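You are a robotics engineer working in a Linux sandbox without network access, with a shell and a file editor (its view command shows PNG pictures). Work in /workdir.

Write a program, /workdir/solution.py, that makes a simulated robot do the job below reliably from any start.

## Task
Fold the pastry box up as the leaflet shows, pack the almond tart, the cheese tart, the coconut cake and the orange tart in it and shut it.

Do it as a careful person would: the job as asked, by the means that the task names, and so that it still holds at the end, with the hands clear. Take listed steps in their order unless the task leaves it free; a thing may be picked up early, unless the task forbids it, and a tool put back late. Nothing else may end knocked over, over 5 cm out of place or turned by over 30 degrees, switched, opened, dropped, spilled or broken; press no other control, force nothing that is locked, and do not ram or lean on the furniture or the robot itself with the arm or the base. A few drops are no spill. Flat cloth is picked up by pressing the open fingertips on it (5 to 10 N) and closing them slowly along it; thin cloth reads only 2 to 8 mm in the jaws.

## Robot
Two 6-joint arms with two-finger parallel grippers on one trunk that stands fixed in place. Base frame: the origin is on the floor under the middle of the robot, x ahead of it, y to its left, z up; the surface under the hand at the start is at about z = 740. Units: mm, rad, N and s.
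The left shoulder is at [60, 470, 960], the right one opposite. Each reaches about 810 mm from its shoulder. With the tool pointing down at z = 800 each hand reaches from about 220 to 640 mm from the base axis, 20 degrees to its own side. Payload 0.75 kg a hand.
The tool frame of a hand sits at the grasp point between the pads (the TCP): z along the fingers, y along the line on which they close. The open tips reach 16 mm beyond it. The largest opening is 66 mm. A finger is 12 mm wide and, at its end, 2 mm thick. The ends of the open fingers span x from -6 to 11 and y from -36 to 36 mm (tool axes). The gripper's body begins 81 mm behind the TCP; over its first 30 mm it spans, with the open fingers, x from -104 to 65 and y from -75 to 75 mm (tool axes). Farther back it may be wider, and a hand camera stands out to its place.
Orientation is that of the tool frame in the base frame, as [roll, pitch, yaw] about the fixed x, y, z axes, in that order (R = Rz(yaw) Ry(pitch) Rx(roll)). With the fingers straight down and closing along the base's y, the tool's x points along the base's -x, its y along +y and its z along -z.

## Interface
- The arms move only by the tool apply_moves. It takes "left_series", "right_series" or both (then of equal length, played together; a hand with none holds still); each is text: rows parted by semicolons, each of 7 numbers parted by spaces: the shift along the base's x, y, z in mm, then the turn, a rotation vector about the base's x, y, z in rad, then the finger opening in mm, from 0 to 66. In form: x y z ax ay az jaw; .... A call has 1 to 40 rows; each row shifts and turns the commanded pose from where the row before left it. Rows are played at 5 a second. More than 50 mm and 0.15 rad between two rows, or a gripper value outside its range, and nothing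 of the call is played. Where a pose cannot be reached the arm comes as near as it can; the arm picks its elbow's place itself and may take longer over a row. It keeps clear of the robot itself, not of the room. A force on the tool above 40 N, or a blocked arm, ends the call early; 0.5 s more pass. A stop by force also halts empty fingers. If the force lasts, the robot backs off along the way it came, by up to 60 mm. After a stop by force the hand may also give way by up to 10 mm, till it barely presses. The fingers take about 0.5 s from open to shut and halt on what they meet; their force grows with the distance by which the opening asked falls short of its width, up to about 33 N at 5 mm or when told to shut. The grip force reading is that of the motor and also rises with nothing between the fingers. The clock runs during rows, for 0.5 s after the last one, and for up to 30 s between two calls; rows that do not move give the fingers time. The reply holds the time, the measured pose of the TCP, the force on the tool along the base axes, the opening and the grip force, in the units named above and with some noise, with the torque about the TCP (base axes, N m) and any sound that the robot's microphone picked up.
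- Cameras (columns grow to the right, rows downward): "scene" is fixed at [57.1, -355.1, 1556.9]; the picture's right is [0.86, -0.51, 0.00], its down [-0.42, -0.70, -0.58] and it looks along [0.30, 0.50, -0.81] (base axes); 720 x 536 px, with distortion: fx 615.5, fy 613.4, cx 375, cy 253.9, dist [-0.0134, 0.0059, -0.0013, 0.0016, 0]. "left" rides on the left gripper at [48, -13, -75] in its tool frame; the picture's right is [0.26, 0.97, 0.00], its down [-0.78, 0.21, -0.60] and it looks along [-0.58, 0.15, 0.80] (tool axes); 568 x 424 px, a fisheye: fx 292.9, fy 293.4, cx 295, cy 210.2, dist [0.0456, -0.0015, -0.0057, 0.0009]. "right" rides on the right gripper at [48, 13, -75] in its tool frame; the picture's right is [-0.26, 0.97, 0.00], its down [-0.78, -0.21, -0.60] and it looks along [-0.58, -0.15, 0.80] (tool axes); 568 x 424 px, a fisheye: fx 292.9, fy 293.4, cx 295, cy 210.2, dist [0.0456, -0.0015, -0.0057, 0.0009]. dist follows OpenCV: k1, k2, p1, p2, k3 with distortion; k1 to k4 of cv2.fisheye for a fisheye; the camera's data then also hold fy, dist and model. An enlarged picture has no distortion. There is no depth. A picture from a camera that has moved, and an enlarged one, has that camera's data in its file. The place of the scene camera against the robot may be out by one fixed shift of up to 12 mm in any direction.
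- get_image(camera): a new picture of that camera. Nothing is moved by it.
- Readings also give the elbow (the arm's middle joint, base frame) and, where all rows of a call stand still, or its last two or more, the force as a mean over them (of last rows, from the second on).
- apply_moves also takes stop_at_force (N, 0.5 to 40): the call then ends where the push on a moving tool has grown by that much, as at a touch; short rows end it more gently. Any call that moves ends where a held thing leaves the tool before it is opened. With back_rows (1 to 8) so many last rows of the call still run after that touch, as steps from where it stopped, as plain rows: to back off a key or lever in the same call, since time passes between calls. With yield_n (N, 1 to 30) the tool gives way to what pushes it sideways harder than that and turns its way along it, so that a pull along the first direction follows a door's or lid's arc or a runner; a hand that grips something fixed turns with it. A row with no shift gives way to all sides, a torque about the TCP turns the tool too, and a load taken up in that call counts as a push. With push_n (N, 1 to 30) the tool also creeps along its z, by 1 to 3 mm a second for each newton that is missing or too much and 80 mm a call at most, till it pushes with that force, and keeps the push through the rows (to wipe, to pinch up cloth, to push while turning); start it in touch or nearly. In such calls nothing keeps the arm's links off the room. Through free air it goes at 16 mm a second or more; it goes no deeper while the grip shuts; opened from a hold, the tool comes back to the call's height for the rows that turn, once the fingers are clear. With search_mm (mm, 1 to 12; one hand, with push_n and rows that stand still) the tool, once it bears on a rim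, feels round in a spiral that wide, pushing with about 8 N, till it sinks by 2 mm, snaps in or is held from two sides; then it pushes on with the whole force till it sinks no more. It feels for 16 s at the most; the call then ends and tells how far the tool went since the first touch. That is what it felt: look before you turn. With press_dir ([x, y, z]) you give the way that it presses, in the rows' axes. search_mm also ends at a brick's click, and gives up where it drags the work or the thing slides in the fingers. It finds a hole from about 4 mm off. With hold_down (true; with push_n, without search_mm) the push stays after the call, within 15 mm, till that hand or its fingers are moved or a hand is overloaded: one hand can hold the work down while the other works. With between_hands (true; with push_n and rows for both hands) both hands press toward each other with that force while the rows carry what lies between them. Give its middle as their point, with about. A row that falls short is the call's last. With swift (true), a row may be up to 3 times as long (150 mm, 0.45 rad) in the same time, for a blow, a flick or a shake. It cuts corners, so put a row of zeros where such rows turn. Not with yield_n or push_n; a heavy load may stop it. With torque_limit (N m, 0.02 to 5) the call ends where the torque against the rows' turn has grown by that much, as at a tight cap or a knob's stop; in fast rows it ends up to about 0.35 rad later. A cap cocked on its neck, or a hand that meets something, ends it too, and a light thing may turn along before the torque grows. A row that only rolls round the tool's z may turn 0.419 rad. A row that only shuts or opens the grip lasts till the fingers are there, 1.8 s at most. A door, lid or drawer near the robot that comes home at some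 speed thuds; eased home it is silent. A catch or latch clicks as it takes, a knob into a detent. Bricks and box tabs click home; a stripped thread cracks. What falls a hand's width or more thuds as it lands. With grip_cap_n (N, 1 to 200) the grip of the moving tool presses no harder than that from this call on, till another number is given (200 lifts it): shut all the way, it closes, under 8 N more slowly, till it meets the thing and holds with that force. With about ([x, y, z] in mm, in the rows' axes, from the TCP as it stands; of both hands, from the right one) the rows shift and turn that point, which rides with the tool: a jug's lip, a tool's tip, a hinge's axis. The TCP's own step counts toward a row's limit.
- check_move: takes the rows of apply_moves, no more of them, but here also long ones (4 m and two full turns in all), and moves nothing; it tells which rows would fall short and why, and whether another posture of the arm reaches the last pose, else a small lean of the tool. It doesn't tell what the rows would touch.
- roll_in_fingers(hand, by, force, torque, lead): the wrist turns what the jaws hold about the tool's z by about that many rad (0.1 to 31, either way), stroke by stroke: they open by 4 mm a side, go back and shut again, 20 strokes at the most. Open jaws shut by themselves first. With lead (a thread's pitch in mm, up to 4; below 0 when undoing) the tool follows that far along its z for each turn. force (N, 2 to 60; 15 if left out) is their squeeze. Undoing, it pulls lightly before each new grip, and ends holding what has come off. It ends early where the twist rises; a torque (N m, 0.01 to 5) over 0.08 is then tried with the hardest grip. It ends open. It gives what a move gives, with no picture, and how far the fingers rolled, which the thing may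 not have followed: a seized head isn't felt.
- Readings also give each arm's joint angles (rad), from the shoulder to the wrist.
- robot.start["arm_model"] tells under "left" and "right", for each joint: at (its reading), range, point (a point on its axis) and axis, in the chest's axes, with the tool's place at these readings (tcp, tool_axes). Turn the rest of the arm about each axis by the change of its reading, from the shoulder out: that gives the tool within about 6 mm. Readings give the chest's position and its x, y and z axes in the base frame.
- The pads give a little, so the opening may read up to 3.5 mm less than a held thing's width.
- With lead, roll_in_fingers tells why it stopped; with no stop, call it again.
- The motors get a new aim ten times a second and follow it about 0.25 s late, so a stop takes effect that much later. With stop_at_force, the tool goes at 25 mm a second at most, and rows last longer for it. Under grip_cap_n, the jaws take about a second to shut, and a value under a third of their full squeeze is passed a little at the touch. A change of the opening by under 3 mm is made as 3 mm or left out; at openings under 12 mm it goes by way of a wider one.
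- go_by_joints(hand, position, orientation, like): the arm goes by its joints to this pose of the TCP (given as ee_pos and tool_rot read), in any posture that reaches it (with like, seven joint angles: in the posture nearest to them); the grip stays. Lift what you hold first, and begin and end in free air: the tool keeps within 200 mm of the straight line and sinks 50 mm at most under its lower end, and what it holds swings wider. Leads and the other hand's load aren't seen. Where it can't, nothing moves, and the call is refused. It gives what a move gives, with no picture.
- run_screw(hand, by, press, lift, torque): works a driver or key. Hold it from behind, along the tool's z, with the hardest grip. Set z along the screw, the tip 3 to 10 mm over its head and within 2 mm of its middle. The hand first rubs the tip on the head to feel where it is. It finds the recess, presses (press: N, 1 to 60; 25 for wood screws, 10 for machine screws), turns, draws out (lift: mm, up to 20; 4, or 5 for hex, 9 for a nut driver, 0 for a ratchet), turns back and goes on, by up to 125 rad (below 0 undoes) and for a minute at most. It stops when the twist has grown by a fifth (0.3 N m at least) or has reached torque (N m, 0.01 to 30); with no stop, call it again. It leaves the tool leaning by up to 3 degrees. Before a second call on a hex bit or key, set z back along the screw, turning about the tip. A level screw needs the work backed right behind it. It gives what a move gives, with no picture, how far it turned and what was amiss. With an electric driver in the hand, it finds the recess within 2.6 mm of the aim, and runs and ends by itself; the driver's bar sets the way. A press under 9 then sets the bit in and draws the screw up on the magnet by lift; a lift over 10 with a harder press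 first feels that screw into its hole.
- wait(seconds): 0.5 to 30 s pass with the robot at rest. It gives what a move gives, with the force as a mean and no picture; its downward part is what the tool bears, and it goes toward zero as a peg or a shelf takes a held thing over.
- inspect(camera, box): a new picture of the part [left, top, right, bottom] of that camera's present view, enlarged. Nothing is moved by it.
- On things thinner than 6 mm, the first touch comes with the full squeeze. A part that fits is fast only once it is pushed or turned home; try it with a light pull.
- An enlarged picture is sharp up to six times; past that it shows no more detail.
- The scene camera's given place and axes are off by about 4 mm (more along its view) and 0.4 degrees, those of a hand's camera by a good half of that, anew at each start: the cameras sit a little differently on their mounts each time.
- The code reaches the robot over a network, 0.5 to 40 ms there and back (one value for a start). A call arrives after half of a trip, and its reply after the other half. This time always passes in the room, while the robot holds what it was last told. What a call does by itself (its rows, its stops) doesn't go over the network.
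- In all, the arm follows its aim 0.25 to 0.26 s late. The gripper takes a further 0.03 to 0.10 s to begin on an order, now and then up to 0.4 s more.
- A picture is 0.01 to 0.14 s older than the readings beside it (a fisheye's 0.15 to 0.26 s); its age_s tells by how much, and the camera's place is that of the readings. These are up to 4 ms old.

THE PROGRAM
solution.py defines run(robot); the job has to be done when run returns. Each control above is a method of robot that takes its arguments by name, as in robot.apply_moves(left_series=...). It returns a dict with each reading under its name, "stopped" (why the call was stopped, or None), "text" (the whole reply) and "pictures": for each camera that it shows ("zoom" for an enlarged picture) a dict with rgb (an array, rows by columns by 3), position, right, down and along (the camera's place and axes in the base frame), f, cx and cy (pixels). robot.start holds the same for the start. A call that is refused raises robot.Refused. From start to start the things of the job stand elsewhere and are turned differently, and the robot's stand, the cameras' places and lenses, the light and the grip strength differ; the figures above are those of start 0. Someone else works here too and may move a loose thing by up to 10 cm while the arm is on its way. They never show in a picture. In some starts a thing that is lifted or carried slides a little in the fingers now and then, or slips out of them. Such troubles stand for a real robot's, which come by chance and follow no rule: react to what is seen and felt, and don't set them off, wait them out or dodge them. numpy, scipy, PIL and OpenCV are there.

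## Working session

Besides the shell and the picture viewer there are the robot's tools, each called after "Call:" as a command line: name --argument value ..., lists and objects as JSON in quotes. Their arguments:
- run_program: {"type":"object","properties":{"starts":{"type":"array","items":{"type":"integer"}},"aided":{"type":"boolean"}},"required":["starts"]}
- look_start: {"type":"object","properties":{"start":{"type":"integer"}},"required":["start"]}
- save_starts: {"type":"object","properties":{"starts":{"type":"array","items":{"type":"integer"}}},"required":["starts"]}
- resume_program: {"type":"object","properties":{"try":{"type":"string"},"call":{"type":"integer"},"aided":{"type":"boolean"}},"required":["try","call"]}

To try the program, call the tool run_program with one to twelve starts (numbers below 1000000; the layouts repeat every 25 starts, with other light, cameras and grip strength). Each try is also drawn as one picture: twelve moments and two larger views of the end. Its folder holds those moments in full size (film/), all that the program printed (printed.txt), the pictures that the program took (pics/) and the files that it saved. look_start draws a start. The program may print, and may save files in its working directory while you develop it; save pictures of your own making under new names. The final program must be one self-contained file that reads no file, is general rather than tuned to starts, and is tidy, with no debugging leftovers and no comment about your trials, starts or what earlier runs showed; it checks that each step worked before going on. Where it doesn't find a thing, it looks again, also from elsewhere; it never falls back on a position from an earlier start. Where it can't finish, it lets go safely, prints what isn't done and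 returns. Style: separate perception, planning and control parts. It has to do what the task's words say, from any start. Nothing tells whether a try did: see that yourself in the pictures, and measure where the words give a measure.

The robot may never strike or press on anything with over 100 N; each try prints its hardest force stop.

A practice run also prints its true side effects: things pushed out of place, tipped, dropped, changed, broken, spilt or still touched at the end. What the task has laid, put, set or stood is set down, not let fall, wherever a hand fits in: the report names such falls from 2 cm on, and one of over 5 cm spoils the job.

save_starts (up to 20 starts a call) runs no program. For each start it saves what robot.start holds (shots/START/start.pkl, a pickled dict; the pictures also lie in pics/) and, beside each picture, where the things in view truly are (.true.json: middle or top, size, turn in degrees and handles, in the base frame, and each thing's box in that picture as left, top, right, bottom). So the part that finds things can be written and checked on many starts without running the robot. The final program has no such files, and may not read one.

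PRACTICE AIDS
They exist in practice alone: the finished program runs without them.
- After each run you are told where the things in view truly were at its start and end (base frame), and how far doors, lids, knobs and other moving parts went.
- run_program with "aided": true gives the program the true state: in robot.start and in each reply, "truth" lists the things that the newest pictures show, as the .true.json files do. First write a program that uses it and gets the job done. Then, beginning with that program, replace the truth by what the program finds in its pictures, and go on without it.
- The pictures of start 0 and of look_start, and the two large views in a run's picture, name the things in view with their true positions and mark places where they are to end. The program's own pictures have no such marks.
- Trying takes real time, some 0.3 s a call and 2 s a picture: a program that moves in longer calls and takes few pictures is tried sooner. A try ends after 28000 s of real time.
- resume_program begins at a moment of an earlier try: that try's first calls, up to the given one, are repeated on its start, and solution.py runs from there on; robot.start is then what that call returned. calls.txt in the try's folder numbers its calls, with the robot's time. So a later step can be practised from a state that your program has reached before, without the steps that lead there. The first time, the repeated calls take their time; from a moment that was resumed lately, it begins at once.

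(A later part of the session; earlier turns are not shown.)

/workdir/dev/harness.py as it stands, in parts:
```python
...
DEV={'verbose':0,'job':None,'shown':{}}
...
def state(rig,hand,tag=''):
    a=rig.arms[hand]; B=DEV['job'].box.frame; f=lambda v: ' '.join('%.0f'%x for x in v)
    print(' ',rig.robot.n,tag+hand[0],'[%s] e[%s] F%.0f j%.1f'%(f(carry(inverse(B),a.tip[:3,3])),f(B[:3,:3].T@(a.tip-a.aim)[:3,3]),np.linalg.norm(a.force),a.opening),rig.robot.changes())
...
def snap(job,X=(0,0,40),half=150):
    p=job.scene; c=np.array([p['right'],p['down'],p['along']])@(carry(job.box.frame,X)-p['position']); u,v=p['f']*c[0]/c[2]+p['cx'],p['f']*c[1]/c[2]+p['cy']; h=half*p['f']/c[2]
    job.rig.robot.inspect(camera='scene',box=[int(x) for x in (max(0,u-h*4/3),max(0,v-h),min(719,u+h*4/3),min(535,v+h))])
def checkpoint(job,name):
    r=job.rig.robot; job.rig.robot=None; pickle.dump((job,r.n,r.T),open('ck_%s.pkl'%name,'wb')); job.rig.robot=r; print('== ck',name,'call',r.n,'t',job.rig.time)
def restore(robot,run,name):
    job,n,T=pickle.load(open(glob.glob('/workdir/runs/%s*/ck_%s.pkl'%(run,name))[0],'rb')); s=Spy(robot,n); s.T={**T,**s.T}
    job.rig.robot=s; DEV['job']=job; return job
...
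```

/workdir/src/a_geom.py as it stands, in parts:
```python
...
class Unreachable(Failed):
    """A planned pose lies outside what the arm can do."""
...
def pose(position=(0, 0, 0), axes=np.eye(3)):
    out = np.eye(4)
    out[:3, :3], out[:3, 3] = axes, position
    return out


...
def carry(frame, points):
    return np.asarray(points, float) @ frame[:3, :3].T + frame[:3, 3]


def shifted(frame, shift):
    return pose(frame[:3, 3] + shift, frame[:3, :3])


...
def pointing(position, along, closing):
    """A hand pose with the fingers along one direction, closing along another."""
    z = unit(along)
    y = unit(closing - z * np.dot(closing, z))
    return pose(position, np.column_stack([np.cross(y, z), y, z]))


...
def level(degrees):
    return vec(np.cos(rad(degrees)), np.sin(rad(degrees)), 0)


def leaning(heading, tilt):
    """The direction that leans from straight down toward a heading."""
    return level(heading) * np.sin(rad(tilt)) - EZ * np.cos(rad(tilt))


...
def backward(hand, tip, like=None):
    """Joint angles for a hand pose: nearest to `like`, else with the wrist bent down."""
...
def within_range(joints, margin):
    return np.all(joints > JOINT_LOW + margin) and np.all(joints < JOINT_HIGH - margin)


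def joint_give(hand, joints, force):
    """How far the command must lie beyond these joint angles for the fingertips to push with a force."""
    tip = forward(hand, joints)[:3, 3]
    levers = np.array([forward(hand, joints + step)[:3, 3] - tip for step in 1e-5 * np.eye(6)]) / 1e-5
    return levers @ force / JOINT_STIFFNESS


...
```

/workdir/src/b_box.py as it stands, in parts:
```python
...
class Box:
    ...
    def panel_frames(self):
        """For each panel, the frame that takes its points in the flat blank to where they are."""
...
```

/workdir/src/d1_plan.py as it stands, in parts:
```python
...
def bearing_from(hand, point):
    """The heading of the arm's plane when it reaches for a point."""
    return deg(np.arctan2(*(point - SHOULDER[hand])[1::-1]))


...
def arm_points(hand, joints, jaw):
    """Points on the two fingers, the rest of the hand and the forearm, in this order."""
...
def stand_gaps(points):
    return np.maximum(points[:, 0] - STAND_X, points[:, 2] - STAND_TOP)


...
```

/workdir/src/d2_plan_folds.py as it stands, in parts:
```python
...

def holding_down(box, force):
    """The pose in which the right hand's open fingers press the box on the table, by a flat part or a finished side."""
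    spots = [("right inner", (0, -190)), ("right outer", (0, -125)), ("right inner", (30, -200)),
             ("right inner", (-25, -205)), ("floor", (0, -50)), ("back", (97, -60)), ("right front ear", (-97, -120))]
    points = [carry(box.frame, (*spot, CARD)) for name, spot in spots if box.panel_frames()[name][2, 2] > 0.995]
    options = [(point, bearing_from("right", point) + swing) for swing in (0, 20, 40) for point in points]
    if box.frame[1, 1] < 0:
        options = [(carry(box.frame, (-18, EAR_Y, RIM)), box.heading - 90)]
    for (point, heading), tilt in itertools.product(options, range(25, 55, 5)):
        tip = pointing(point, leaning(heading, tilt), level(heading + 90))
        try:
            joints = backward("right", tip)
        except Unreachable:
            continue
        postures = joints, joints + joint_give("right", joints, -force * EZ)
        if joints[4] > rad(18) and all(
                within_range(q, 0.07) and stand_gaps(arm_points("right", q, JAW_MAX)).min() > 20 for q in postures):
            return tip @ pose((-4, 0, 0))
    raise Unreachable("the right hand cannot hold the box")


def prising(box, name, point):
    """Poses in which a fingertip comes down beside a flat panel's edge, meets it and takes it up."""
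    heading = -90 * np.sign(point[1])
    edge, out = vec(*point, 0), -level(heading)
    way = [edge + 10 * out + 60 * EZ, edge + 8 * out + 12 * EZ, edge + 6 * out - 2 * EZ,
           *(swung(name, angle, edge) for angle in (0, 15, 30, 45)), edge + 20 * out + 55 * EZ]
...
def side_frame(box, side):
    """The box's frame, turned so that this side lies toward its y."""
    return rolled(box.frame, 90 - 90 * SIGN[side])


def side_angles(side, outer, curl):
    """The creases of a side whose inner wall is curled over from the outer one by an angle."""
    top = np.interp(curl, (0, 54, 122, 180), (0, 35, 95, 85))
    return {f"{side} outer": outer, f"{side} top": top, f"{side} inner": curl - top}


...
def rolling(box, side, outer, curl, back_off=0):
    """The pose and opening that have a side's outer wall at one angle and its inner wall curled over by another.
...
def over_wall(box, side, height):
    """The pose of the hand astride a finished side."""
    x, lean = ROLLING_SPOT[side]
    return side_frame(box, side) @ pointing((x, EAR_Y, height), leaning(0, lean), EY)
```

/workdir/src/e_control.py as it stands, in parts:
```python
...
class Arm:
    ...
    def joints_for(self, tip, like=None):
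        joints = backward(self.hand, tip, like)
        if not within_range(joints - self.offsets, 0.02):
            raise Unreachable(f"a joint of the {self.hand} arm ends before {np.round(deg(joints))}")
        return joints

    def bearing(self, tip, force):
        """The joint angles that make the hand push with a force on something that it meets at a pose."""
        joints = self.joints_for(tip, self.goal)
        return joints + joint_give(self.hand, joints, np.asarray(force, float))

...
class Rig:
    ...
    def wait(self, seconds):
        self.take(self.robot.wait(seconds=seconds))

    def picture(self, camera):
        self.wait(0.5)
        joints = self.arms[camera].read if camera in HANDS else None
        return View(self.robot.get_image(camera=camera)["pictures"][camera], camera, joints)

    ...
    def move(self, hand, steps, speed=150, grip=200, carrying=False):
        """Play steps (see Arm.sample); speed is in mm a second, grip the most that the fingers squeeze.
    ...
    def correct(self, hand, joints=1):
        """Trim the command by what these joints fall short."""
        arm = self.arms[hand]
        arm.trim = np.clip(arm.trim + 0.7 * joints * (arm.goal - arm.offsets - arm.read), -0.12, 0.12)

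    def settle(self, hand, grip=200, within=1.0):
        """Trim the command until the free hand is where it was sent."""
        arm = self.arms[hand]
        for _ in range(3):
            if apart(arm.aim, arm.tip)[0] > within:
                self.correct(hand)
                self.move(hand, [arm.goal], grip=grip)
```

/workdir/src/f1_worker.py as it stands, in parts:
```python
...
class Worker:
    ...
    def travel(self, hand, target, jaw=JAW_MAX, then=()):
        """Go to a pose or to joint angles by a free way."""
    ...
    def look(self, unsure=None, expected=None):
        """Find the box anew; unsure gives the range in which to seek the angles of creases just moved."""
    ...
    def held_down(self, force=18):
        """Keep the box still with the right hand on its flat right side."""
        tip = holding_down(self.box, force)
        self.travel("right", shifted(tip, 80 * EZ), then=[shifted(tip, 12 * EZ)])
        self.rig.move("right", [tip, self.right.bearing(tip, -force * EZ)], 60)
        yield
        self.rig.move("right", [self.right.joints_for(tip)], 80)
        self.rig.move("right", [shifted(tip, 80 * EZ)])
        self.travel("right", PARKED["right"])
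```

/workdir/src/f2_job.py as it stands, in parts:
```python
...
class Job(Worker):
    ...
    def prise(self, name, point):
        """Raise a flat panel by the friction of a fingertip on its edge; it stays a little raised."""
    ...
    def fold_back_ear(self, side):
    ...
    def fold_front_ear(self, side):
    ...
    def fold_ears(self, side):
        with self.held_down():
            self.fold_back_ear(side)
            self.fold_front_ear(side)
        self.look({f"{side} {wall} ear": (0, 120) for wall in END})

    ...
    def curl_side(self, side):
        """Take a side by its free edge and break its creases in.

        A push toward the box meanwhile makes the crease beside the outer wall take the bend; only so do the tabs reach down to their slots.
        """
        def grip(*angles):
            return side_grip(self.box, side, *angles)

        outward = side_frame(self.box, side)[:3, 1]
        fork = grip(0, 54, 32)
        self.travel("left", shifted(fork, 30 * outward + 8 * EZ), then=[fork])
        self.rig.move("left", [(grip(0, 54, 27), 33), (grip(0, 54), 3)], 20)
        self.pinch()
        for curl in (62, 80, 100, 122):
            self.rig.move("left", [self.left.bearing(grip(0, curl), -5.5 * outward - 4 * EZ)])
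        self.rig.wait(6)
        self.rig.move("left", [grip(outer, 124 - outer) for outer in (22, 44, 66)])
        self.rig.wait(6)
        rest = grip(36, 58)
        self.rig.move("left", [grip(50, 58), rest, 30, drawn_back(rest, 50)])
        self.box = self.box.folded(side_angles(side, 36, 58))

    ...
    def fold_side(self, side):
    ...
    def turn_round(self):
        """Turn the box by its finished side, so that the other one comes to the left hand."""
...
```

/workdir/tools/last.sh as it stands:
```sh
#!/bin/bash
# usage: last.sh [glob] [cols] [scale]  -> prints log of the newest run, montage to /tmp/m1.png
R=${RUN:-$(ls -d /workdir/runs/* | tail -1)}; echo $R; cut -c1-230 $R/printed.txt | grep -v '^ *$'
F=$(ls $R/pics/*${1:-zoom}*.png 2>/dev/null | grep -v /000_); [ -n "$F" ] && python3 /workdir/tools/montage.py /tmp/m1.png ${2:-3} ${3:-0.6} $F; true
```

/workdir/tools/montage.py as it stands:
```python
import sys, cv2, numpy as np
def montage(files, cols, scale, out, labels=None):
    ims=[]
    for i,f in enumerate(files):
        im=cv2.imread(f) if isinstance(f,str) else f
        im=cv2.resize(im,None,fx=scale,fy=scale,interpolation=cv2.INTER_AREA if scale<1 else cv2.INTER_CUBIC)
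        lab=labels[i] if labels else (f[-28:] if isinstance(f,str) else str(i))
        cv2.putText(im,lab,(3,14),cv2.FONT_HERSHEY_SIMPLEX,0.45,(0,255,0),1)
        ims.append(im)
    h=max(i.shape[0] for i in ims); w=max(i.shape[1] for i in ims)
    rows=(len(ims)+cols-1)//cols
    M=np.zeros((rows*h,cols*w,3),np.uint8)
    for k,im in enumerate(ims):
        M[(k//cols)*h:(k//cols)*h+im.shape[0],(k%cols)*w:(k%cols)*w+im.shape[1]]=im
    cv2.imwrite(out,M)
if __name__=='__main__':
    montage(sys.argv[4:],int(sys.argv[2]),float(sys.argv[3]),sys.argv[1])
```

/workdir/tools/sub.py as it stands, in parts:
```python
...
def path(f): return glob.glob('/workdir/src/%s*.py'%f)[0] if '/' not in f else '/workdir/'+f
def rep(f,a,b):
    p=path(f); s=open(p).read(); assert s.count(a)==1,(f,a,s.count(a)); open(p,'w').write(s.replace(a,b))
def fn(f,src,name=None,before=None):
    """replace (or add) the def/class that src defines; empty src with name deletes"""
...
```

```bash
cd /workdir; tools/py dev/dry.py 9 3 | cut -c1-170
```

```text
layout 3
## 9 turning the box round t=374
   travel l 8 [ 14   3 132   3  31  -8]  
   turn_round l 4 [ 14  14 134   4  17 -10]  
   pinch l 3 [ 14  14 134   4  17 -10] f/left front ear -1 f/left outer -0 f/left top -0 f/left inner -0 
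   turn_round l 37 [  46   46   73    7   73 -152] f/left front ear -1 f/left outer -0 f/left top -0 f/left inner -0 
   turn_round l 5 [  46   40   70    7   81 -151]  
   travel l 26 [ 25 -31 134   7  67 -34]  
   travel l 8 [-11  -8 125  35  85 -37]  
## 10 folding the right ears t=397
   travel r 17 [ 60  57  45   8  54 -18]  
   held_down r 7 [ 60  60  47   6  55 -18] f/left outer -1 f/left front ear 1 f/left back ear 2 f/left top 2 f/left inner 5 
   travel l 7 [ -8  26 142  77  43 -68] f/right back ear 8 
   fold_back_ear l 6 [  4  33 113  38  57 -29] f/right back ear -1 f/right outer 7 
   fold_back_ear l 4 [ 17  37 100  20  65 -24] f/right outer 7 
   fold_back_ear l 4 [ 24  38  97  17  67 -31] f/floor 8 rail/right front ear 8 
   fold_back_ear l 2 [ 26  39  97  18  70 -37] rail/right front ear 6 f/floor 8 d405/front 10  ARMS 43
   fold_back_ear l 9 [  8  31  96  22  76 -21] rail/right front ear 7 f/floor 8 
   travel l 13 [ 22  29  90   0  64 -84]  
   fold_front_ear l 3 [ 22  34  93   0  55 -84]  
   pinch l 3 [ 22  34  93   0  55 -84] f/right front ear -1 
   fold_front_ear l 24 [29 34 94  1 55 76] f/right front ear -1  ARMS 42
   fold_front_ear l 13 [26 24 97  1 62 12] f/front 2  ARMS 42
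   held_down r 4 [ 60  58  45   8  53 -18] f/left top -1 f/left outer -0 f/left inner 1 f/left front ear 2 f/left back ear 8  ARMS 45
   held_down r 3 [ 60  54  37   7  65 -16]  
   travel r 15 [ 15 -10  90   0  90   0]  
   travel l 10 [-11  -8 125  35  85 -37]  
   travel l 8 [ 25 -31 134   7  67 -34]  
## 11 folding the right side t=459
   travel r 17 [ 60  57  45   8  54 -18]  
   held_down r 7 [ 60  60  47   6  55 -18] f/left outer -1 f/left front ear 1 f/left back ear 2 f/left top 2 f/left inner 5 
   travel l 12 [  5  27 113  17  43 -23]  
   prise l 2 [  5  29 113  18  41 -24] f/table -2 f/right inner 5 f/right top 9 
   prise l 6 [ 10  29 114  23  42 -23] f/table -2 f/right inner 2 f/right outer 10 f/right top 10 
   prise l 3 [ 12  22 114  23  47 -18]  
   prise l 3 [  3  21 112  15  50 -22]  
   travel l 5 [-11  -8 125  35  85 -37]  
   travel l 8 [ 25 -31 134   7  67 -34]  
   travel l 12 [ -3  34 107  41  59 -46] f/right inner 1 f/table 6 
   curl_side l 3 [ -4  33 107  40  60 -46] f/right inner -0 
   pinch l 2 [ -4  33 107  40  60 -46]  
   curl_side l 2 [  3  30 109  36  55 -38]  
   curl_side l 3 [ 14  25 112  18  46 -14]  
   curl_side l 3 [ 27  25 111  -8  46  19]  
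   curl_side l 4 [ 39  33 105 -29  59  44] f/right front ear -1 f/right back ear -1  ARMS 28
   curl_side l 4 [ 42  29  99 -32  72  42] f/right front ear 7 f/right back ear 9  ARMS 13
   curl_side l 9 [ 23  14 107  -5  60  10]   ARMS 26
   travel l 14 [-10  37 103  46  74 -52]  
   roll_side l 10 [  3  32 111  56  65 -50] f/right inner -1 f/right top 3 f/right outer 9 
   roll_side l 7 [ 18  24 112  32  47 -20] f/right inner -1 f/right top 7 
   roll_side l 6 [ 30  26 109   0  45  15] f/right inner -1 f/right front ear 5 f/right back ear 8  ARMS 38
   roll_side l 3 [ 29  28 110   0  42  14] rail/right inner -0 f/right front ear 4 f/right back ear 4 f/right outer 8  ARMS 39
   roll_side l 1 [ 29  29 110   0  41  14] rail/right inner -1 f/right front ear 4 f/right back ear 4 f/right outer 5 f/floor 9 
   roll_side l 4 [ 27  28 110   0  41  12] f/right back ear -1 f/right front ear -1 rail/right inner 1 f/right outer 9 
   roll_side l 2 [ 27  29 110   0  41  12] f/right back ear -1 f/right front ear -1 rail/right inner 1 f/right outer 7 f/floor 8 
   roll_side l 5 [ 27  19 108   0  53  12] f/right inner -1 f/right outer -0 rail/right inner 1 f/floor 8 
   roll_side l 1 [ 28  21 109   0  51  13] f/right top 10 f/right inner 10 
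   roll_side l 5 [ 28  23 110   0  49  13] f/right top -1 f/right inner -0 f/right outer -0 f/right back ear 5 f/right front ear 5 
   roll_side l 2 [ 28  16 107   0  57  13]  
   held_down r 4 [ 60  58  45   8  53 -18] f/left top -1 f/left outer -0 f/left inner 1 f/left front ear 2 f/left back ear 8  ARMS 44
   held_down r 3 [ 60  54  37   7  65 -16]   ARMS 43
   travel r 15 [ 15 -10  90   0  90   0]  
   travel l 11 [-11  -8 125  35  85 -37]  
   travel l 8 [ 25 -31 134   7  67 -34]  
t 531.6000000000001
```

```bash
cd /workdir; cat > /tmp/e.py <<'E'
from sub import *
rep('d2','''    if box.frame[1, 1] < 0:
        options = [(carry(box.frame, (-18, EAR_Y, RIM)), box.heading - 90)]
    for (point, heading), tilt in itertools.product(options, range(25, 55, 5)):''','''    tilts = range(25, 55, 5)
    if box.frame[1, 1] < 0:
        options, tilts = [(carry(box.frame, (-18, EAR_Y, RIM)), box.heading - 90)], tilts[3:]
    for (point, heading), tilt in itertools.product(options, tilts):''')
E
tools/py /tmp/e.py; tools/py dev/dry.py 10 3 | cut -c1-170 | grep -E "ARMS|held|FAIL"
cat > solution.py <<'E'
import sys; sys.path.insert(0,'/workdir/dev')
from harness import *
@guarded
def run(robot):
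    job=restore(robot,'049','e'); rig=job.rig; DEV['verbose']=1
    job.turn_round(); snap(job); checkpoint(job,10)
    job.fold_ears('right'); snap(job); checkpoint(job,11)
    job.fold_side('right'); snap(job); checkpoint(job,12)
E
```

```text
   held_down r 7 [ 59  51  71  21  28 -35] f/left outer -1 f/left front ear -1 f/left inner 1 f/left top 2 f/left back ear 3 
   held_down r 4 [ 59  49  69  25  26 -35] f/left top -1 f/left outer -0 f/left front ear 1 f/left inner 2 f/left back ear 7 
   held_down r 3 [ 59  42  66  18  35 -28]  
   held_down r 7 [ 59  51  71  21  28 -35] f/left outer -1 f/left front ear -1 f/left inner 1 f/left top 2 f/left back ear 3 
   held_down r 4 [ 59  49  69  25  26 -35] f/left top -1 f/left outer -0 f/left front ear 1 f/left inner 2 f/left back ear 7 
   held_down r 3 [ 59  42  66  18  35 -28]  
```

Call:
resume_program --try "049_start3" --call 254 --aided true

```text
start 3: the program ran to its end; ended at 543 s after 18 calls; force stops 0; side effects: pastry box left roll is still touched; pastry box right dust is still touched; pastry box right back ear is still touched; picture: runs/050_start3/film.png
truly, at the start (base frame, mm): pastry box middle [356.0, 138.0, 741.0], turned -75.0 degrees; almond tart middle [341.0, -297.0, 755.0], turned 82.0 degrees; pastry box inside top [360.0, 139.0, 743.0], turned -75.0 degrees; cheese tart middle [430.0, -310.0, 755.0], turned 122.0 degrees; coconut cake middle [355.0, -198.0, 755.0], turned 162.0 degrees; orange tart middle [444.0, -211.0, 755.0], turned -158.0 degrees; small baking tray middle [392.0, -254.0, 745.0], turned -8.0 degrees; red staff t-shirt middle [438.0, -487.0, 784.0], its own corners (two of the hem, then the upper outer ends) [[429.0, -393.0, 744.0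], [457.0, -497.0, 742.0], [308.0, -406.0, 752.0], [497.0, -417.0, 741.0]], the middle of its top edge [405.0, -598.0, 745.0], 12% lying open; pastry box right front ear middle [293.0, -3.0, 741.0], turned to -0.0 degrees (shut 90.0, open 0.0); pastry box front wall middle [262.0, 113.0, 741.0], turned to 0.0 degrees (shut 90.0, open 0.0); pastry box right outer wall middle [387.0, 18.0, 741.0], turned to 0.0 degrees (shut 90.0, open 0.0); pastry box right wall top middle [396.0, -15.0, 741.0], turned to 0.0 degrees (shut 90.0, open 0.0); pastry box right inner wall middle [404.0, -47.0, 741.0], turned to 0.0 degrees (shut 90.0, open 0.0); pastry box right back ear middle [479.0, 46.0, 741.0], turned to 0.0 degrees (shut 90.0, open 0.0); pastry box left front ear middle [233.0, 229.0, 741.0], turned to -0.0 degrees (shut 90.0, open 0.0); pastry box back wall middle [450.0, 162.0, 741.0], turned to -0.0 degrees (shut 90.0, open 0.0)
truly, at the end (base frame, mm): pastry box middle [407.0, 202.0, 746.0], turned 62.0 degrees; almond tart middle [341.0, -297.0, 755.0], turned 82.0 degrees; pastry box inside top [404.0, 204.0, 747.0], turned 62.0 degrees; cheese tart middle [430.0, -310.0, 755.0], turned 122.0 degrees; orange tart middle [444.0, -211.0, 755.0], turned -158.0 degrees; pastry box left wall top middle [364.0, 121.0, 802.0], turned to 94.3 degrees (shut 90.0, open 0.0); pastry box right back ear middle [418.0, 304.0, 780.0], turned to 77.7 degrees (shut 90.0, open 0.0); pastry box left outer wall middle [363.0, 119.0, 772.0], turned to 89.8 degrees (shut 90.0, open 0.0); pastry box left front ear middle [398.0, 104.0, 772.0], turned to 89.8 degrees (shut 90.0, open 0.0); pastry box left inner wall middle [366.0, 125.0, 772.0], turned to 85.0 degrees (shut 90.0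, open 0.0); pastry box right outer wall middle [465.0, 312.0, 750.0], turned to -1.9 degrees (shut 90.0, open 0.0); pastry box right wall top middle [481.0, 342.0, 751.0], turned to 1.2 degrees (shut 90.0, open 0.0); pastry box left lid wing middle [296.0, 136.0, 869.0], turned to -0.0 degrees (shut 90.0, open 0.0); pastry box right inner wall middle [497.0, 371.0, 752.0], turned to 1.1 degrees (shut 90.0, open 0.0); pastry box back wall middle [347.0, 233.0, 776.0], turned to 88.2 degrees (shut 90.0, open 0.0); pastry box right lid wing middle [393.0, 322.0, 878.0], turned to -1.5 degrees (shut 90.0, open 0.0)
truly, parts that move: pastry box right front ear turns from 90 (shut) to 0 (open) degrees: -0 at the start, -25.5 to -0 on the way, -25.4 at the end; pastry box front wall turns from 90 (shut) to 0 (open) degrees: 0 at the start, 0 to 88.1 on the way, 88.1 at the end; pastry box right outer wall turns from 90 (shut) to 0 (open) degrees: 0 at the start, -2.7 to 0.5 on the way, -1.9 at the end; pastry box right wall top turns from 90 (shut) to 0 (open) degrees: 0 at the start, -0.2 to 1.2 on the way, 1.2 at the end; pastry box right inner wall turns from 90 (shut) to 0 (open) degrees: 0 at the start, 0 to 1.1 on the way, 1.1 at the end; pastry box right back ear turns from 90 (shut) to 0 (open) degrees: 0 at the start, -11.9 to 78.4 on the way, 77.7 at the end; pastry box left front ear turns from 90 (shut) to 0 (open) degrees: -0 at the start, -0 to 89.9 on the way, 89.8 at the end; pastry box back wall turns from 90 (shut) to 0 (open) degrees: -0 at the start, -0 to 88.3 on the way, 88.2 at the end
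```

```bash
cd /workdir; tools/last.sh
```

```text
/workdir/runs/050_start3
  256 l [-27 91 30] e[-2 1 0] F6 j40.4 box=(367,278,742,-18,0) F=88.0 B=88.0 lid=4.1 LF=89.6 RF=-25.5 LB=89.6 RB=-11.9 Lo=89.6 Lt=94.8 Li=84.5 Rw=-1.4
  257 l [-27 89 29] e[-2 -1 -1] F6 j8.5 box=(367,276,741,-18,0) Li=86.0
  258 l [60 -150 30] e[-2 2 -1] F20 j8.5 box=(378,208,743,165,1)
  259 l [-25 89 96] e[0 -1 2] F7 j39.6 box=(378,209,741,165,0) Lt=93.5
  265 LOOK 0.85 [375.9 207.3 165.5] [378. 209. 165.] F=86(88) B=89 lid=4 LF=87(90) RF=-25 LB=91 RB=-11 Lo=88 Lt=84(94) Li=95(86) 0.3s
== ck 10 call 266 t 529.6
  270 l [39 -135 10] e[1 -3 -2] F11 j0.0 box=(395,206,745,157,2) RB=24.9
  271 l [21 -119 12] e[4 -20 0] F19 j0.0 box=(406,207,747,151,4) RB=70.7 Lt=94.7 Li=84.6 Ro=-2.7
  call 272 NOTE stopped in row 4 (left hand): the arm was blocked (hand on something outside); the command []
Traceback (most recent call last):
  File "solution.py", line 7, in run
    job.fold_ears('right'); snap(job); checkpoint(job,11)
  File "/workdir/src/f2_job.py", line 130, in fold_ears
    self.fold_back_ear(side)
  File "/workdir/src/f2_job.py", line 109, in fold_back_ear
    self.rig.move("left", part, 100)
  File "/workdir/src/e_control.py", line 158, in move
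    raise Stopped(f"a move ended early: {stopped}")
harness.Stopped: a move ended early: stopped in row 4 (left hand): the arm was blocked (hand on something outside); the commanded pose is now the measured one
```

View /workdir/runs/050_start3/film.png

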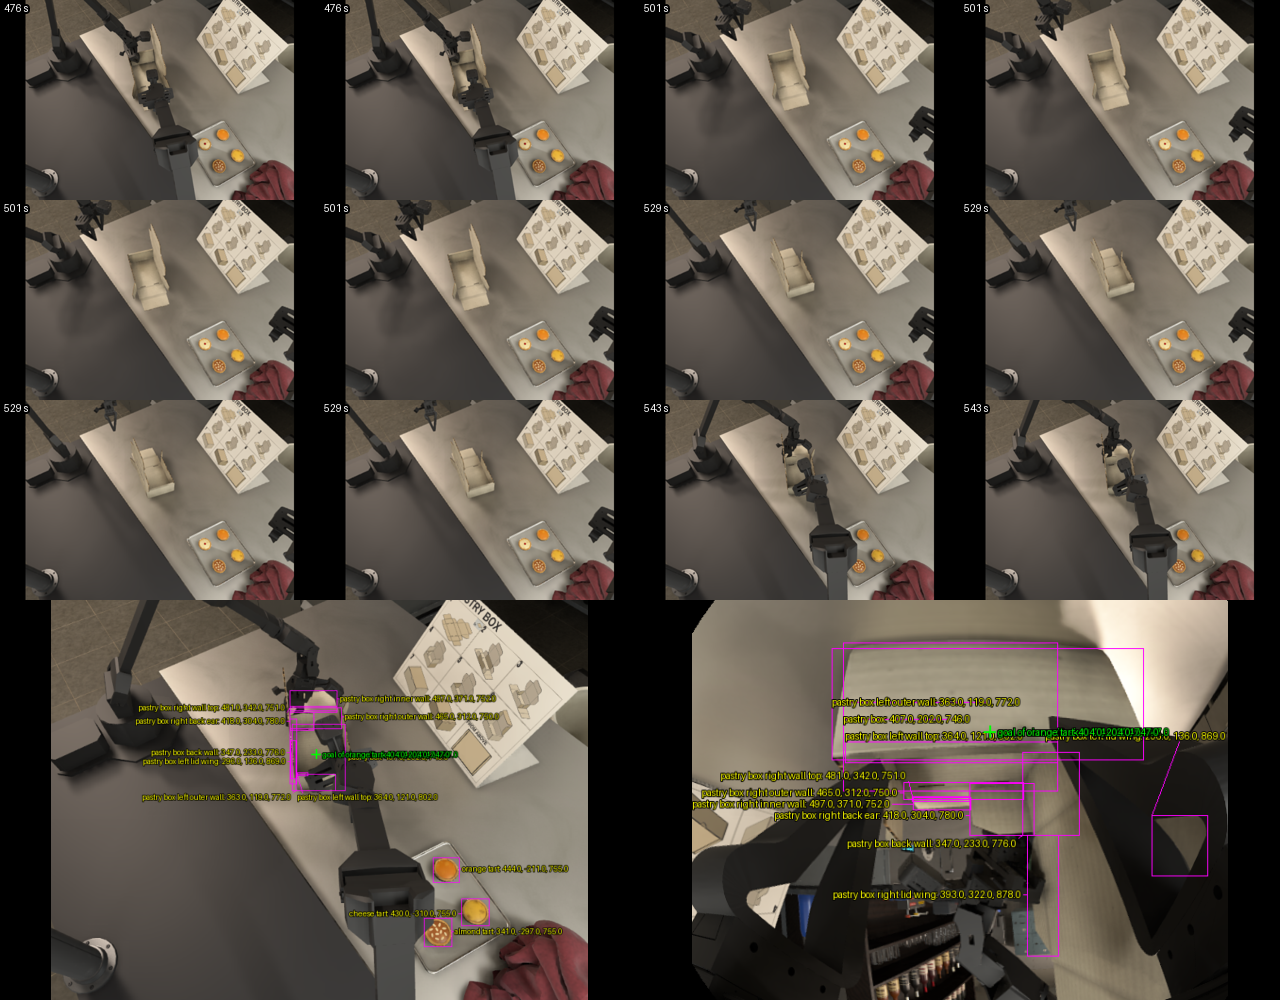

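```bash
cd /workdir
cat > solution.py <<'E'
import sys; sys.path.insert(0,'/workdir/dev')
from harness import *
@guarded
def run(robot):
    job=restore(robot,'050',10); rig=job.rig; DEV['verbose']=1
    tip=holding_down(job.box,18); inward=-job.box.frame[:3,1]
    job.travel("right", shifted(tip, 80 * EZ), then=[shifted(tip, 12 * EZ)]); state(rig,'right')
    rig.settle('right')
    rig.move('right',[tip],60)
    rig.move('right',[job.right.bearing(tip,-18*EZ+4.5*inward)],60); rig.wait(2); print(rig.robot.T['pastry box']); snap(job,(0,90,40),80); rig.picture('right')
    job.fold_back_ear('right'); job.fold_front_ear('right'); snap(job)
    checkpoint(job,'a')
E
```

```text
(no output)
```

Call:
resume_program --try "050_start3" --call 266 --aided true

```text
start 3: the program ran to its end; ended at 593 s after 24 calls; force stops 0; side effects: pastry box left side is still touched; picture: runs/051_start3/film.png
truly, at the start (base frame, mm): pastry box middle [356.0, 138.0, 741.0], turned -75.0 degrees; almond tart middle [341.0, -297.0, 755.0], turned 82.0 degrees; pastry box inside top [360.0, 139.0, 743.0], turned -75.0 degrees; cheese tart middle [430.0, -310.0, 755.0], turned 122.0 degrees; coconut cake middle [355.0, -198.0, 755.0], turned 162.0 degrees; orange tart middle [444.0, -211.0, 755.0], turned -158.0 degrees; small baking tray middle [392.0, -254.0, 745.0], turned -8.0 degrees; red staff t-shirt middle [438.0, -487.0, 784.0], its own corners (two of the hem, then the upper outer ends) [[429.0, -393.0, 744.0], [457.0, -497.0, 742.0], [308.0, -406.0, 752.0], [497.0, -417.0, 741.0]], the middle of its top edge [405.0, -598.0, 745.0], 12% lying open; pastry box right front ear middle [293.0, -3.0, 741.0], turned to -0.0 degrees (shut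 90.0, open 0.0); pastry box front wall middle [262.0, 113.0, 741.0], turned to 0.0 degrees (shut 90.0, open 0.0); pastry box right outer wall middle [387.0, 18.0, 741.0], turned to 0.0 degrees (shut 90.0, open 0.0); pastry box right wall top middle [396.0, -15.0, 741.0], turned to 0.0 degrees (shut 90.0, open 0.0); pastry box right inner wall middle [404.0, -47.0, 741.0], turned to 0.0 degrees (shut 90.0, open 0.0); pastry box right back ear middle [479.0, 46.0, 741.0], turned to 0.0 degrees (shut 90.0, open 0.0); pastry box left front ear middle [233.0, 229.0, 741.0], turned to -0.0 degrees (shut 90.0, open 0.0); pastry box back wall middle [450.0, 162.0, 741.0], turned to -0.0 degrees (shut 90.0, open 0.0)
truly, at the end (base frame, mm): pastry box middle [380.0, 210.0, 742.0], turned 74.0 degrees; almond tart middle [341.0, -297.0, 755.0], turned 82.0 degrees; pastry box inside top [376.0, 211.0, 743.0], turned 74.0 degrees; cheese tart middle [430.0, -310.0, 755.0], turned 122.0 degrees; coconut cake middle [355.0, -198.0, 755.0], turned 162.0 degrees; orange tart middle [444.0, -211.0, 755.0], turned -158.0 degrees; pastry box left wall top middle [355.0, 124.0, 802.0], turned to 93.5 degrees (shut 90.0, open 0.0); pastry box left outer wall middle [354.0, 121.0, 772.0], turned to 90.4 degrees (shut 90.0, open 0.0); pastry box right front ear middle [441.0, 287.0, 772.0], turned to 88.5 degrees (shut 90.0, open 0.0); pastry box left lid wing middle [290.0, 126.0, 869.0], turned to -0.0 degrees (shut 90.0, open 0.0); pastry box right lid wing middle [347.0, 328.0, 869.0], turned to -1.4 degrees (shut 90.0, open 0.0); pastry box right back ear middle [369.0, 307.0, 771.0], turned to 88.8 degrees (shut 90.0, open 0.0); pastry box front wall middle [445.0, 192.0, 772.0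], turned to 87.5 degrees (shut 90.0, open 0.0); pastry box right outer wall middle [413.0, 329.0, 742.0], turned to 0.3 degrees (shut 90.0, open 0.0); pastry box right wall top middle [422.0, 362.0, 742.0], turned to -0.1 degrees (shut 90.0, open 0.0); pastry box lid middle [319.0, 227.0, 867.0], turned to 4.3 degrees (shut 90.0, open 0.0)
truly, parts that move: pastry box right front ear turns from 90 (shut) to 0 (open) degrees: -0 at the start, -25.4 to 148.4 on the way, 88.5 at the end; pastry box front wall turns from 90 (shut) to 0 (open) degrees: 0 at the start, 0 to 88.1 on the way, 87.5 at the end; pastry box right outer wall turns from 90 (shut) to 0 (open) degrees: 0 at the start, 0 to 0.5 on the way, 0.3 at the end; pastry box right wall top turns from 90 (shut) to 0 (open) degrees: 0 at the start, -0.1 to 0 on the way, -0.1 at the end; pastry box right inner wall turns from 90 (shut) to 0 (open) degrees: 0 at the start, 0 to 0.2 on the way, 0.2 at the end; pastry box right back ear turns from 90 (shut) to 0 (open) degrees: 0 at the start, -11.9 to 149.1 on the way, 88.8 at the end; pastry box left front ear turns from 90 (shut) to 0 (open) degrees: -0 at the start, -0 to 90 on the way, 90 at the end; pastry box back wall turns from 90 (shut) to 0 (open) degrees: -0 at the start, -0 to 89.3 on the way, 89.3 at the end
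```

```bash
cd /workdir; tools/last.sh '' 3 0.7; ls runs/051*/pics
```

```text
/workdir/runs/051_start3
  267 r [-18 85 78] e[0 -2 -0] F5 j66.0 box=(378,209,741,165,0) F=88.1 B=88.2 lid=4.3 LF=89.6 RF=-25.4 LB=89.6 RB=-11.9 Lo=89.6 Lt=93.5 Li=85.8 Rw=-1.4
  268 r [-16 87 74] e[2 0 -4] F7 j66.0 
  269 r [-17 89 72] e[1 2 -7] F11 j66.0 
  270 r [-18 89 71] e[-0 2 -8] F12 j66.0 
  271 r [-19 88 70] e[-1 1 4] F7 j66.0 
  272 r [-18 95 60] e[-15 -11 37] F21 j65.7 
  273 wait l [123 -160 225] e[2 -3 2] F4 j66.0 
{'name': 'pastry box', 'centre': [378.0, 209.0, 742.0], 'size': [186.0, 133.0, 3.0], 'yaw': 75.0, 'tilt': 0, 'foot_top_z': [740.0, 743.0]}
  278 l [39 -136 12] e[1 -4 -0] F9 j0.0 RB=39.4
  279 l [16 -100 11] e[-0 0 -1] F9 j0.0 RB=85.2
  280 l [23 -62 10] e[-0 -1 -2] F11 j0.0 RB=124.5
  281 l [36 -47 13] e[-2 1 1] F6 j0.0 RB=148.2
  282 wait l [37 -46 12] e[-1 2 0] F2 j0.0 
  283 l [-3 -142 79] e[1 1 -2] F8 j0.0 RB=88.9
  285 l [-81 -120 37] e[1 -1 1] F5 j31.0 
  286 l [-81 -120 37] e[1 -1 1] F6 j1.9 
  287 l [-50 -61 38] e[3 1 1] F16 j2.1 F=86.2 RF=147.9
  288 wait l [-52 -61 38] e[1 1 1] F10 j2.2 
  289 l [-42 -92 99] e[-2 -3 1] F6 j22.1 box=(380,210,742,164,0) F=87.5 RF=88.5
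== ck a call 290 t 592.5
317_zoom.json
317_zoom.png
326_zoom.json
326_zoom.png
328_right.json
328_right.png
343_zoom.json
343_zoom.png
```

```bash
cd /workdir
cat > /tmp/e.py <<'E'
from sub import *
fn('d2','''
def holding_down(box, force):
    """The pose and the push with which the right hand's open fingers keep the box on the table.

    They bear on a flat part, or on the finished side and then a little inward, lest the box tip.
    """
    spots = [("right inner", (0, -190)), ("right outer", (0, -125)), ("right inner", (30, -200)),
             ("right inner", (-25, -205)), ("floor", (0, -50)), ("back", (97, -60)), ("right front ear", (-97, -120))]
    points = [carry(box.frame, (*spot, CARD)) for name, spot in spots if box.panel_frames()[name][2, 2] > 0.995]
    options = [(point, bearing_from("right", point) + swing) for swing in (0, 20, 40) for point in points]
    tilts, push = range(25, 55, 5), -force * EZ
    if box.frame[1, 1] < 0:
        options = [(carry(box.frame, (-18, EAR_Y - 2, RIM)), box.heading - 90)]
        tilts, push = tilts[3:], push - force / 4 * box.frame[:3, 1]
    for (point, heading), tilt in itertools.product(options, tilts):
        tip = pointing(point, leaning(heading, tilt), level(heading + 90))
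        try:
            joints = backward("right", tip)
        except Unreachable:
            continue
        postures = joints, joints + joint_give("right", joints, push)
        if joints[4] > rad(18) and all(
                within_range(q, 0.07) and stand_gaps(arm_points("right", q, JAW_MAX)).min() > 20 for q in postures):
            return tip @ pose((-4, 0, 0)), push
    raise Unreachable("the right hand cannot hold the box")
''')
rep('f1','tip = holding_down(self.box, force)','tip, push = holding_down(self.box, force)')
rep('f1','self.right.bearing(tip, -force * EZ)','self.right.bearing(tip, push)')
rep('f1','with the right hand on its flat right side','with the right hand')
E
tools/py /tmp/e.py
cat > solution.py <<'E'
import sys; sys.path.insert(0,'/workdir/dev')
from harness import *
@guarded
def run(robot):
    job=restore(robot,'051','a'); rig=job.rig; DEV['verbose']=1
    tip=job.right.tip; rig.move('right',[job.right.joints_for(tip),shifted(tip,80*EZ)],80); job.travel('right',PARKED['right'])
    job.look({f"right {wall} ear": (0, 120) for wall in END}); checkpoint(job,11)
    try: job.fold_side('right')
    finally: snap(job)
    checkpoint(job,12)
E
```

```text
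(no output)
```

Call:
resume_program --try "051_start3" --call 290 --aided true

```text
start 3: the program ran to its end; ended at 684 s after 53 calls; force stops 0; side effects: pastry box right side is still touched; pastry box right inner is still touched; pastry box left roll is still touched; picture: runs/052_start3/film.png
truly, at the start (base frame, mm): pastry box middle [356.0, 138.0, 741.0], turned -75.0 degrees; almond tart middle [341.0, -297.0, 755.0], turned 82.0 degrees; pastry box inside top [360.0, 139.0, 743.0], turned -75.0 degrees; cheese tart middle [430.0, -310.0, 755.0], turned 122.0 degrees; coconut cake middle [355.0, -198.0, 755.0], turned 162.0 degrees; orange tart middle [444.0, -211.0, 755.0], turned -158.0 degrees; small baking tray middle [392.0, -254.0, 745.0], turned -8.0 degrees; red staff t-shirt middle [438.0, -487.0, 784.0], its own corners (two of the hem, then the upper outer ends) [[429.0, -393.0, 744.0], [457.0, -497.0, 742.0], [308.0, -406.0, 752.0], [497.0, -417.0, 741.0]], the middle of its top edge [405.0, -598.0, 745.0], 12% lying open; pastry box right front ear middle [293.0, -3.0, 741.0], turned to -0.0 degrees (shut 90.0, open 0.0); pastry box front wall middle [262.0, 113.0, 741.0], turned to 0.0 degrees (shut 90.0, open 0.0); pastry box right outer wall middle [387.0, 18.0, 741.0], turned to 0.0 degrees (shut 90.0, open 0.0); pastry box right wall top middle [396.0, -15.0, 741.0], turned to 0.0 degrees (shut 90.0, open 0.0); pastry box right inner wall middle [404.0, -47.0, 741.0], turned to 0.0 degrees (shut 90.0, open 0.0); pastry box right back ear middle [479.0, 46.0, 741.0], turned to 0.0 degrees (shut 90.0, open 0.0); pastry box left front ear middle [233.0, 229.0, 741.0], turned to -0.0 degrees (shut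 90.0, open 0.0); pastry box back wall middle [450.0, 162.0, 741.0], turned to -0.0 degrees (shut 90.0, open 0.0)
truly, at the end (base frame, mm): pastry box middle [387.0, 228.0, 775.0], turned 74.0 degrees; almond tart middle [341.0, -297.0, 755.0], turned 82.0 degrees; pastry box inside top [383.0, 229.0, 776.0], turned 74.0 degrees; cheese tart middle [430.0, -310.0, 755.0], turned 122.0 degrees; orange tart middle [444.0, -211.0, 755.0], turned -158.0 degrees; pastry box right wall top middle [405.0, 292.0, 867.0], turned to 76.8 degrees (shut 90.0, open 0.0); pastry box right inner wall middle [399.0, 273.0, 842.0], turned to 52.8 degrees (shut 90.0, open 0.0); pastry box right outer wall middle [408.0, 304.0, 838.0], turned to 85.4 degrees (shut 90.0, open 0.0); pastry box left wall top middle [358.0, 126.0, 799.0], turned to 93.3 degrees (shut 90.0, open 0.0); pastry box right front ear middle [443.0, 289.0, 836.0], turned to 89.2 degrees (shut 90.0, open 0.0); pastry box left outer wall middle [360.0, 134.0, 770.0], turned to 89.5 degrees (shut 90.0, open 0.0); pastry box right back ear middle [371.0, 309.0, 835.0], turned to 89.3 degrees (shut 90.0, open 0.0); pastry box left lid wing middle [286.0, 107.0, 856.0], turned to -0.0 degrees (shut 90.0, open 0.0); pastry box front wall middle [449.0, 200.0, 803.0], turned to 88.1 degrees (shut 90.0, open 0.0); pastry box right lid wing middle [338.0, 296.0, 932.0], turned to -1.3 degrees (shut 90.0, open 0.0); pastry box back wall middle [319.0, 236.0, 804.0], turned to 89.3 degrees (shut 90.0, open 0.0)
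truly, parts that move: pastry box right front ear turns from 90 (shut) to 0 (open) degrees: -0 at the start, -25.4 to 148.4 on the way, 89.2 at the end; pastry box front wall turns from 90 (shut) to 0 (open) degrees: 0 at the start, 0 to 88.1 on the way, 88.1 at the end; pastry box right outer wall turns from 90 (shut) to 0 (open) degrees: 0 at the start, 0 to 90.4 on the way, 85.4 at the end; pastry box right wall top turns from 90 (shut) to 0 (open) degrees: 0 at the start, -0.1 to 110.5 on the way, 76.8 at the end; pastry box right inner wall turns from 90 (shut) to 0 (open) degrees: 0 at the start, 0 to 80 on the way, 52.8 at the end; pastry box right back ear turns from 90 (shut) to 0 (open) degrees: 0 at the start, -11.9 to 149.1 on the way, 89.3 at the end; pastry box left front ear turns from 90 (shut) to 0 (open) degrees: -0 at the start, -0 to -0 on the way, -0 at the end; pastry box back wall turns from 90 (shut) to 0 (open) degrees: -0 at the start, -0 to 89.3 on the way, 89.3 at the end
```

```bash
cd /workdir; tools/last.sh '' 3 0.7
```

```text
/workdir/runs/052_start3
  291 r [-20 97 147] e[-3 2 8] F9 j66.0 box=(380,211,741,164,0) F=88.0 B=89.3 lid=4.3 LF=90.0 RF=88.4 LB=90.0 RB=88.8 Lo=89.6 Lt=93.5 Li=85.8 Rw=-1.4
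  298 LOOK 0.83 [378.3 209.1 165. ] [380. 211. 164.] F=87 B=87(89) lid=7(4) LF=87(90) RF=89 LB=91 RB=87 Lo=86(90) Lt=84(94) Li=95(86) 0.5s
== ck 11 call 298 t 606.1
  302 l [3 -194 6] e[3 -0 1] F5 j66.0 box=(379,211,744,164,1)
  303 l [2 -182 7] e[1 -32 -0] F16 j66.1 box=(378,208,741,165,0) Ro=3.2
  304 l [0 -137 53] e[2 -7 0] F9 j66.0 Ro=19.5 Rt=22.8 Ri=19.7
  305 l [2 -208 62] e[2 -0 -0] F8 j66.0 Ro=4.7 Rt=6.7 Ri=5.4
  311 LOOK 0.85 [377.2 206.5 164.9] [379. 208. 164.] F=87 B=87(89) lid=7(4) LF=87(90) RF=89 LB=91 RB=88 Lo=86(90) Lt=84(94) Li=95(86) Ro=3(5) Rt=11(7) Ri=4 0.5s
  call 313 NOTE stopped in row 3 (left hand): the held thing left the tool; the commanded pose is now the  []
  call 315 NOTE stopped in row 1 (left hand): the held thing left the tool; the commanded pose is now the  []
  317 l [-13 -179 37] e[-3 1 5] F8 j2.1 box=(381,213,742,163,0) Ro=13.1 Rt=20.0 Ri=19.5
  318 l [-13 -179 37] e[-3 1 5] F4 j2.1 
  319 l [-15 -173 43] e[-6 -23 7] F15 j2.1 Ro=15.1 Rt=26.7
  320 l [-13 -161 48] e[-6 -27 8] F16 j2.5 Rt=48.7 Ri=16.7
  321 l [-8 -148 43] e[-4 -30 6] F17 j2.9 box=(379,210,741,164,0) Ro=11.5 Rt=82.2 Ri=9.5
  322 l [-8 -136 35] e[-8 -33 8] F19 j2.9 Ro=8.8 Rt=108.3 Ri=8.2
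  323 wait l [-8 -136 35] e[-9 -32 8] F18 j2.9 Rt=110.5 Ri=6.4
  324 l [-12 -100 97] e[-2 -2 5] F11 j1.9 box=(383,213,748,163,4) Ro=67.8 Rt=47.5 Ri=4.9
  325 wait l [-13 -99 100] e[-3 -2 8] F8 j1.9 
  326 l [-12 -142 134] e[-2 -3 6] F8 j30.0 Ro=36.7 Rt=50.8
  329 l [-8 -94 63] e[-0 -5 -0] F7 j66.0 box=(383,214,746,163,3) Ro=60.7 Rt=83.9 Ri=10.1
  330 l [-8 -73 52] e[0 -3 -1] F7 j56.5 RF=90.0 RB=90.0 Ro=90.4 Rt=86.2
  331 l [-8 -76 40] e[-0 -3 1] F12 j46.5 box=(382,214,744,163,2) Rt=99.9 Ri=23.7
  call 332 NOTE stopped in row 3 (left hand): the held thing left the tool; the commanded pose is now the  []
  334 l [-10 -84 19] e[-2 -5 3] F6 j31.3 box=(382,213,742,164,0) Ri=52.2
  335 l [-11 -83 19] e[-3 -3 7] F11 j31.6 
  336 l [-11 -89 24] e[-3 1 3] F15 j22.5 box=(382,214,744,164,2) Ro=89.1 Rt=96.0 Ri=65.4
  337 l [-10 -90 28] e[-2 0 3] F14 j21.1 box=(382,214,746,164,3) Rt=91.8 Ri=71.2
  338 l [-11 -91 33] e[-3 -1 4] F14 j19.3 box=(383,216,749,164,4) Rt=85.9 Ri=79.6
  339 l [-12 -92 23] e[-4 -2 6] F8 j20.1 box=(383,215,744,164,1)
  340 l [-11 -92 20] e[-3 -2 5] F7 j20.6 box=(383,215,742,164,0)
  341 l [-11 -92 18] e[-3 -2 7] F10 j20.7 
  342 l [-9 -82 94] e[-1 8 5] F8 j40.0 box=(387,228,775,164,21) Ro=85.4 Rt=76.9 Ri=52.9
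Traceback (most recent call last):
  File "solution.py", line 8, in run
    try: job.fold_side('right')
  File "/workdir/src/f2_job.py", line 201, in fold_side
    self.roll_side(side)
  File "/workdir/src/f2_job.py", line 186, in roll_side
    raise Failed(f"the tabs of the {side} side have not clicked")
harness.Failed: the tabs of the right side have not clicked
```

```bash
cd /workdir
cp -r src /tmp/src_052
cat > /tmp/e.py <<'E'
from sub import *
rep('d2','top = np.interp(curl, (0, 54, 122, 180), (0, 35, 95, 85))','top = np.interp(curl, (0, 25, 150, 179, 180), (0, 12, 24, 56, 90))')
rep('f2','-5.5 * outward - 4 * EZ','2 * outward - 4 * EZ')
E
tools/py /tmp/e.py
cat > solution.py <<'E'
import sys; sys.path.insert(0,'/workdir/dev')
from harness import *
@guarded
def run(robot):
    self=job=restore(robot,'052',11); rig=job.rig; DEV['verbose']=1; side='right'
    with self.held_down():
        self.prise(f"{side} inner", (0, SIGN[side] * SIDE_EDGE))
        self.look({f"{side} inner": (0, 45), "lid": (-9, 21)}, side_angles(side, 1, 20))
        checkpoint(job,'a')
        self.curl_side(side)
        first, jaw = rolling(self.box, side, 33, 52, 14)
        self.travel("left", shifted(first, 35 * side_frame(self.box, side)[:3, 1]), jaw, then=[first])
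        for part in (((46, 62), (60, 68), (74, 76)), ((85, 84), (88, 95)), ((88, 110), (88, 125)), ((88, 140), (89, 155))):
            self.rig.move("left", [rolling(self.box, side, *angles) for angles in part], 60)
            self.rig.correct("left", SIDEWAYS_JOINTS)
        height=self.left.tip[2, 3] - TABLE
        P=over_wall(self.box, side, height)
        self.rig.move("left", [(P, 0), 0, 0], 30, 8)
        checkpoint(job,'b')
        for grip,f in ((8,20),(5,15),(12,27)):
            rig.move('left',[P,0],30,grip)
            rig.move('left',[self.left.bearing(shifted(P,-3*EZ),-f*EZ),0,0,0],15,grip)
        snap(job,(0,-90,40),80)
        checkpoint(job,'c'); return
E
```

```text
(no output)
```

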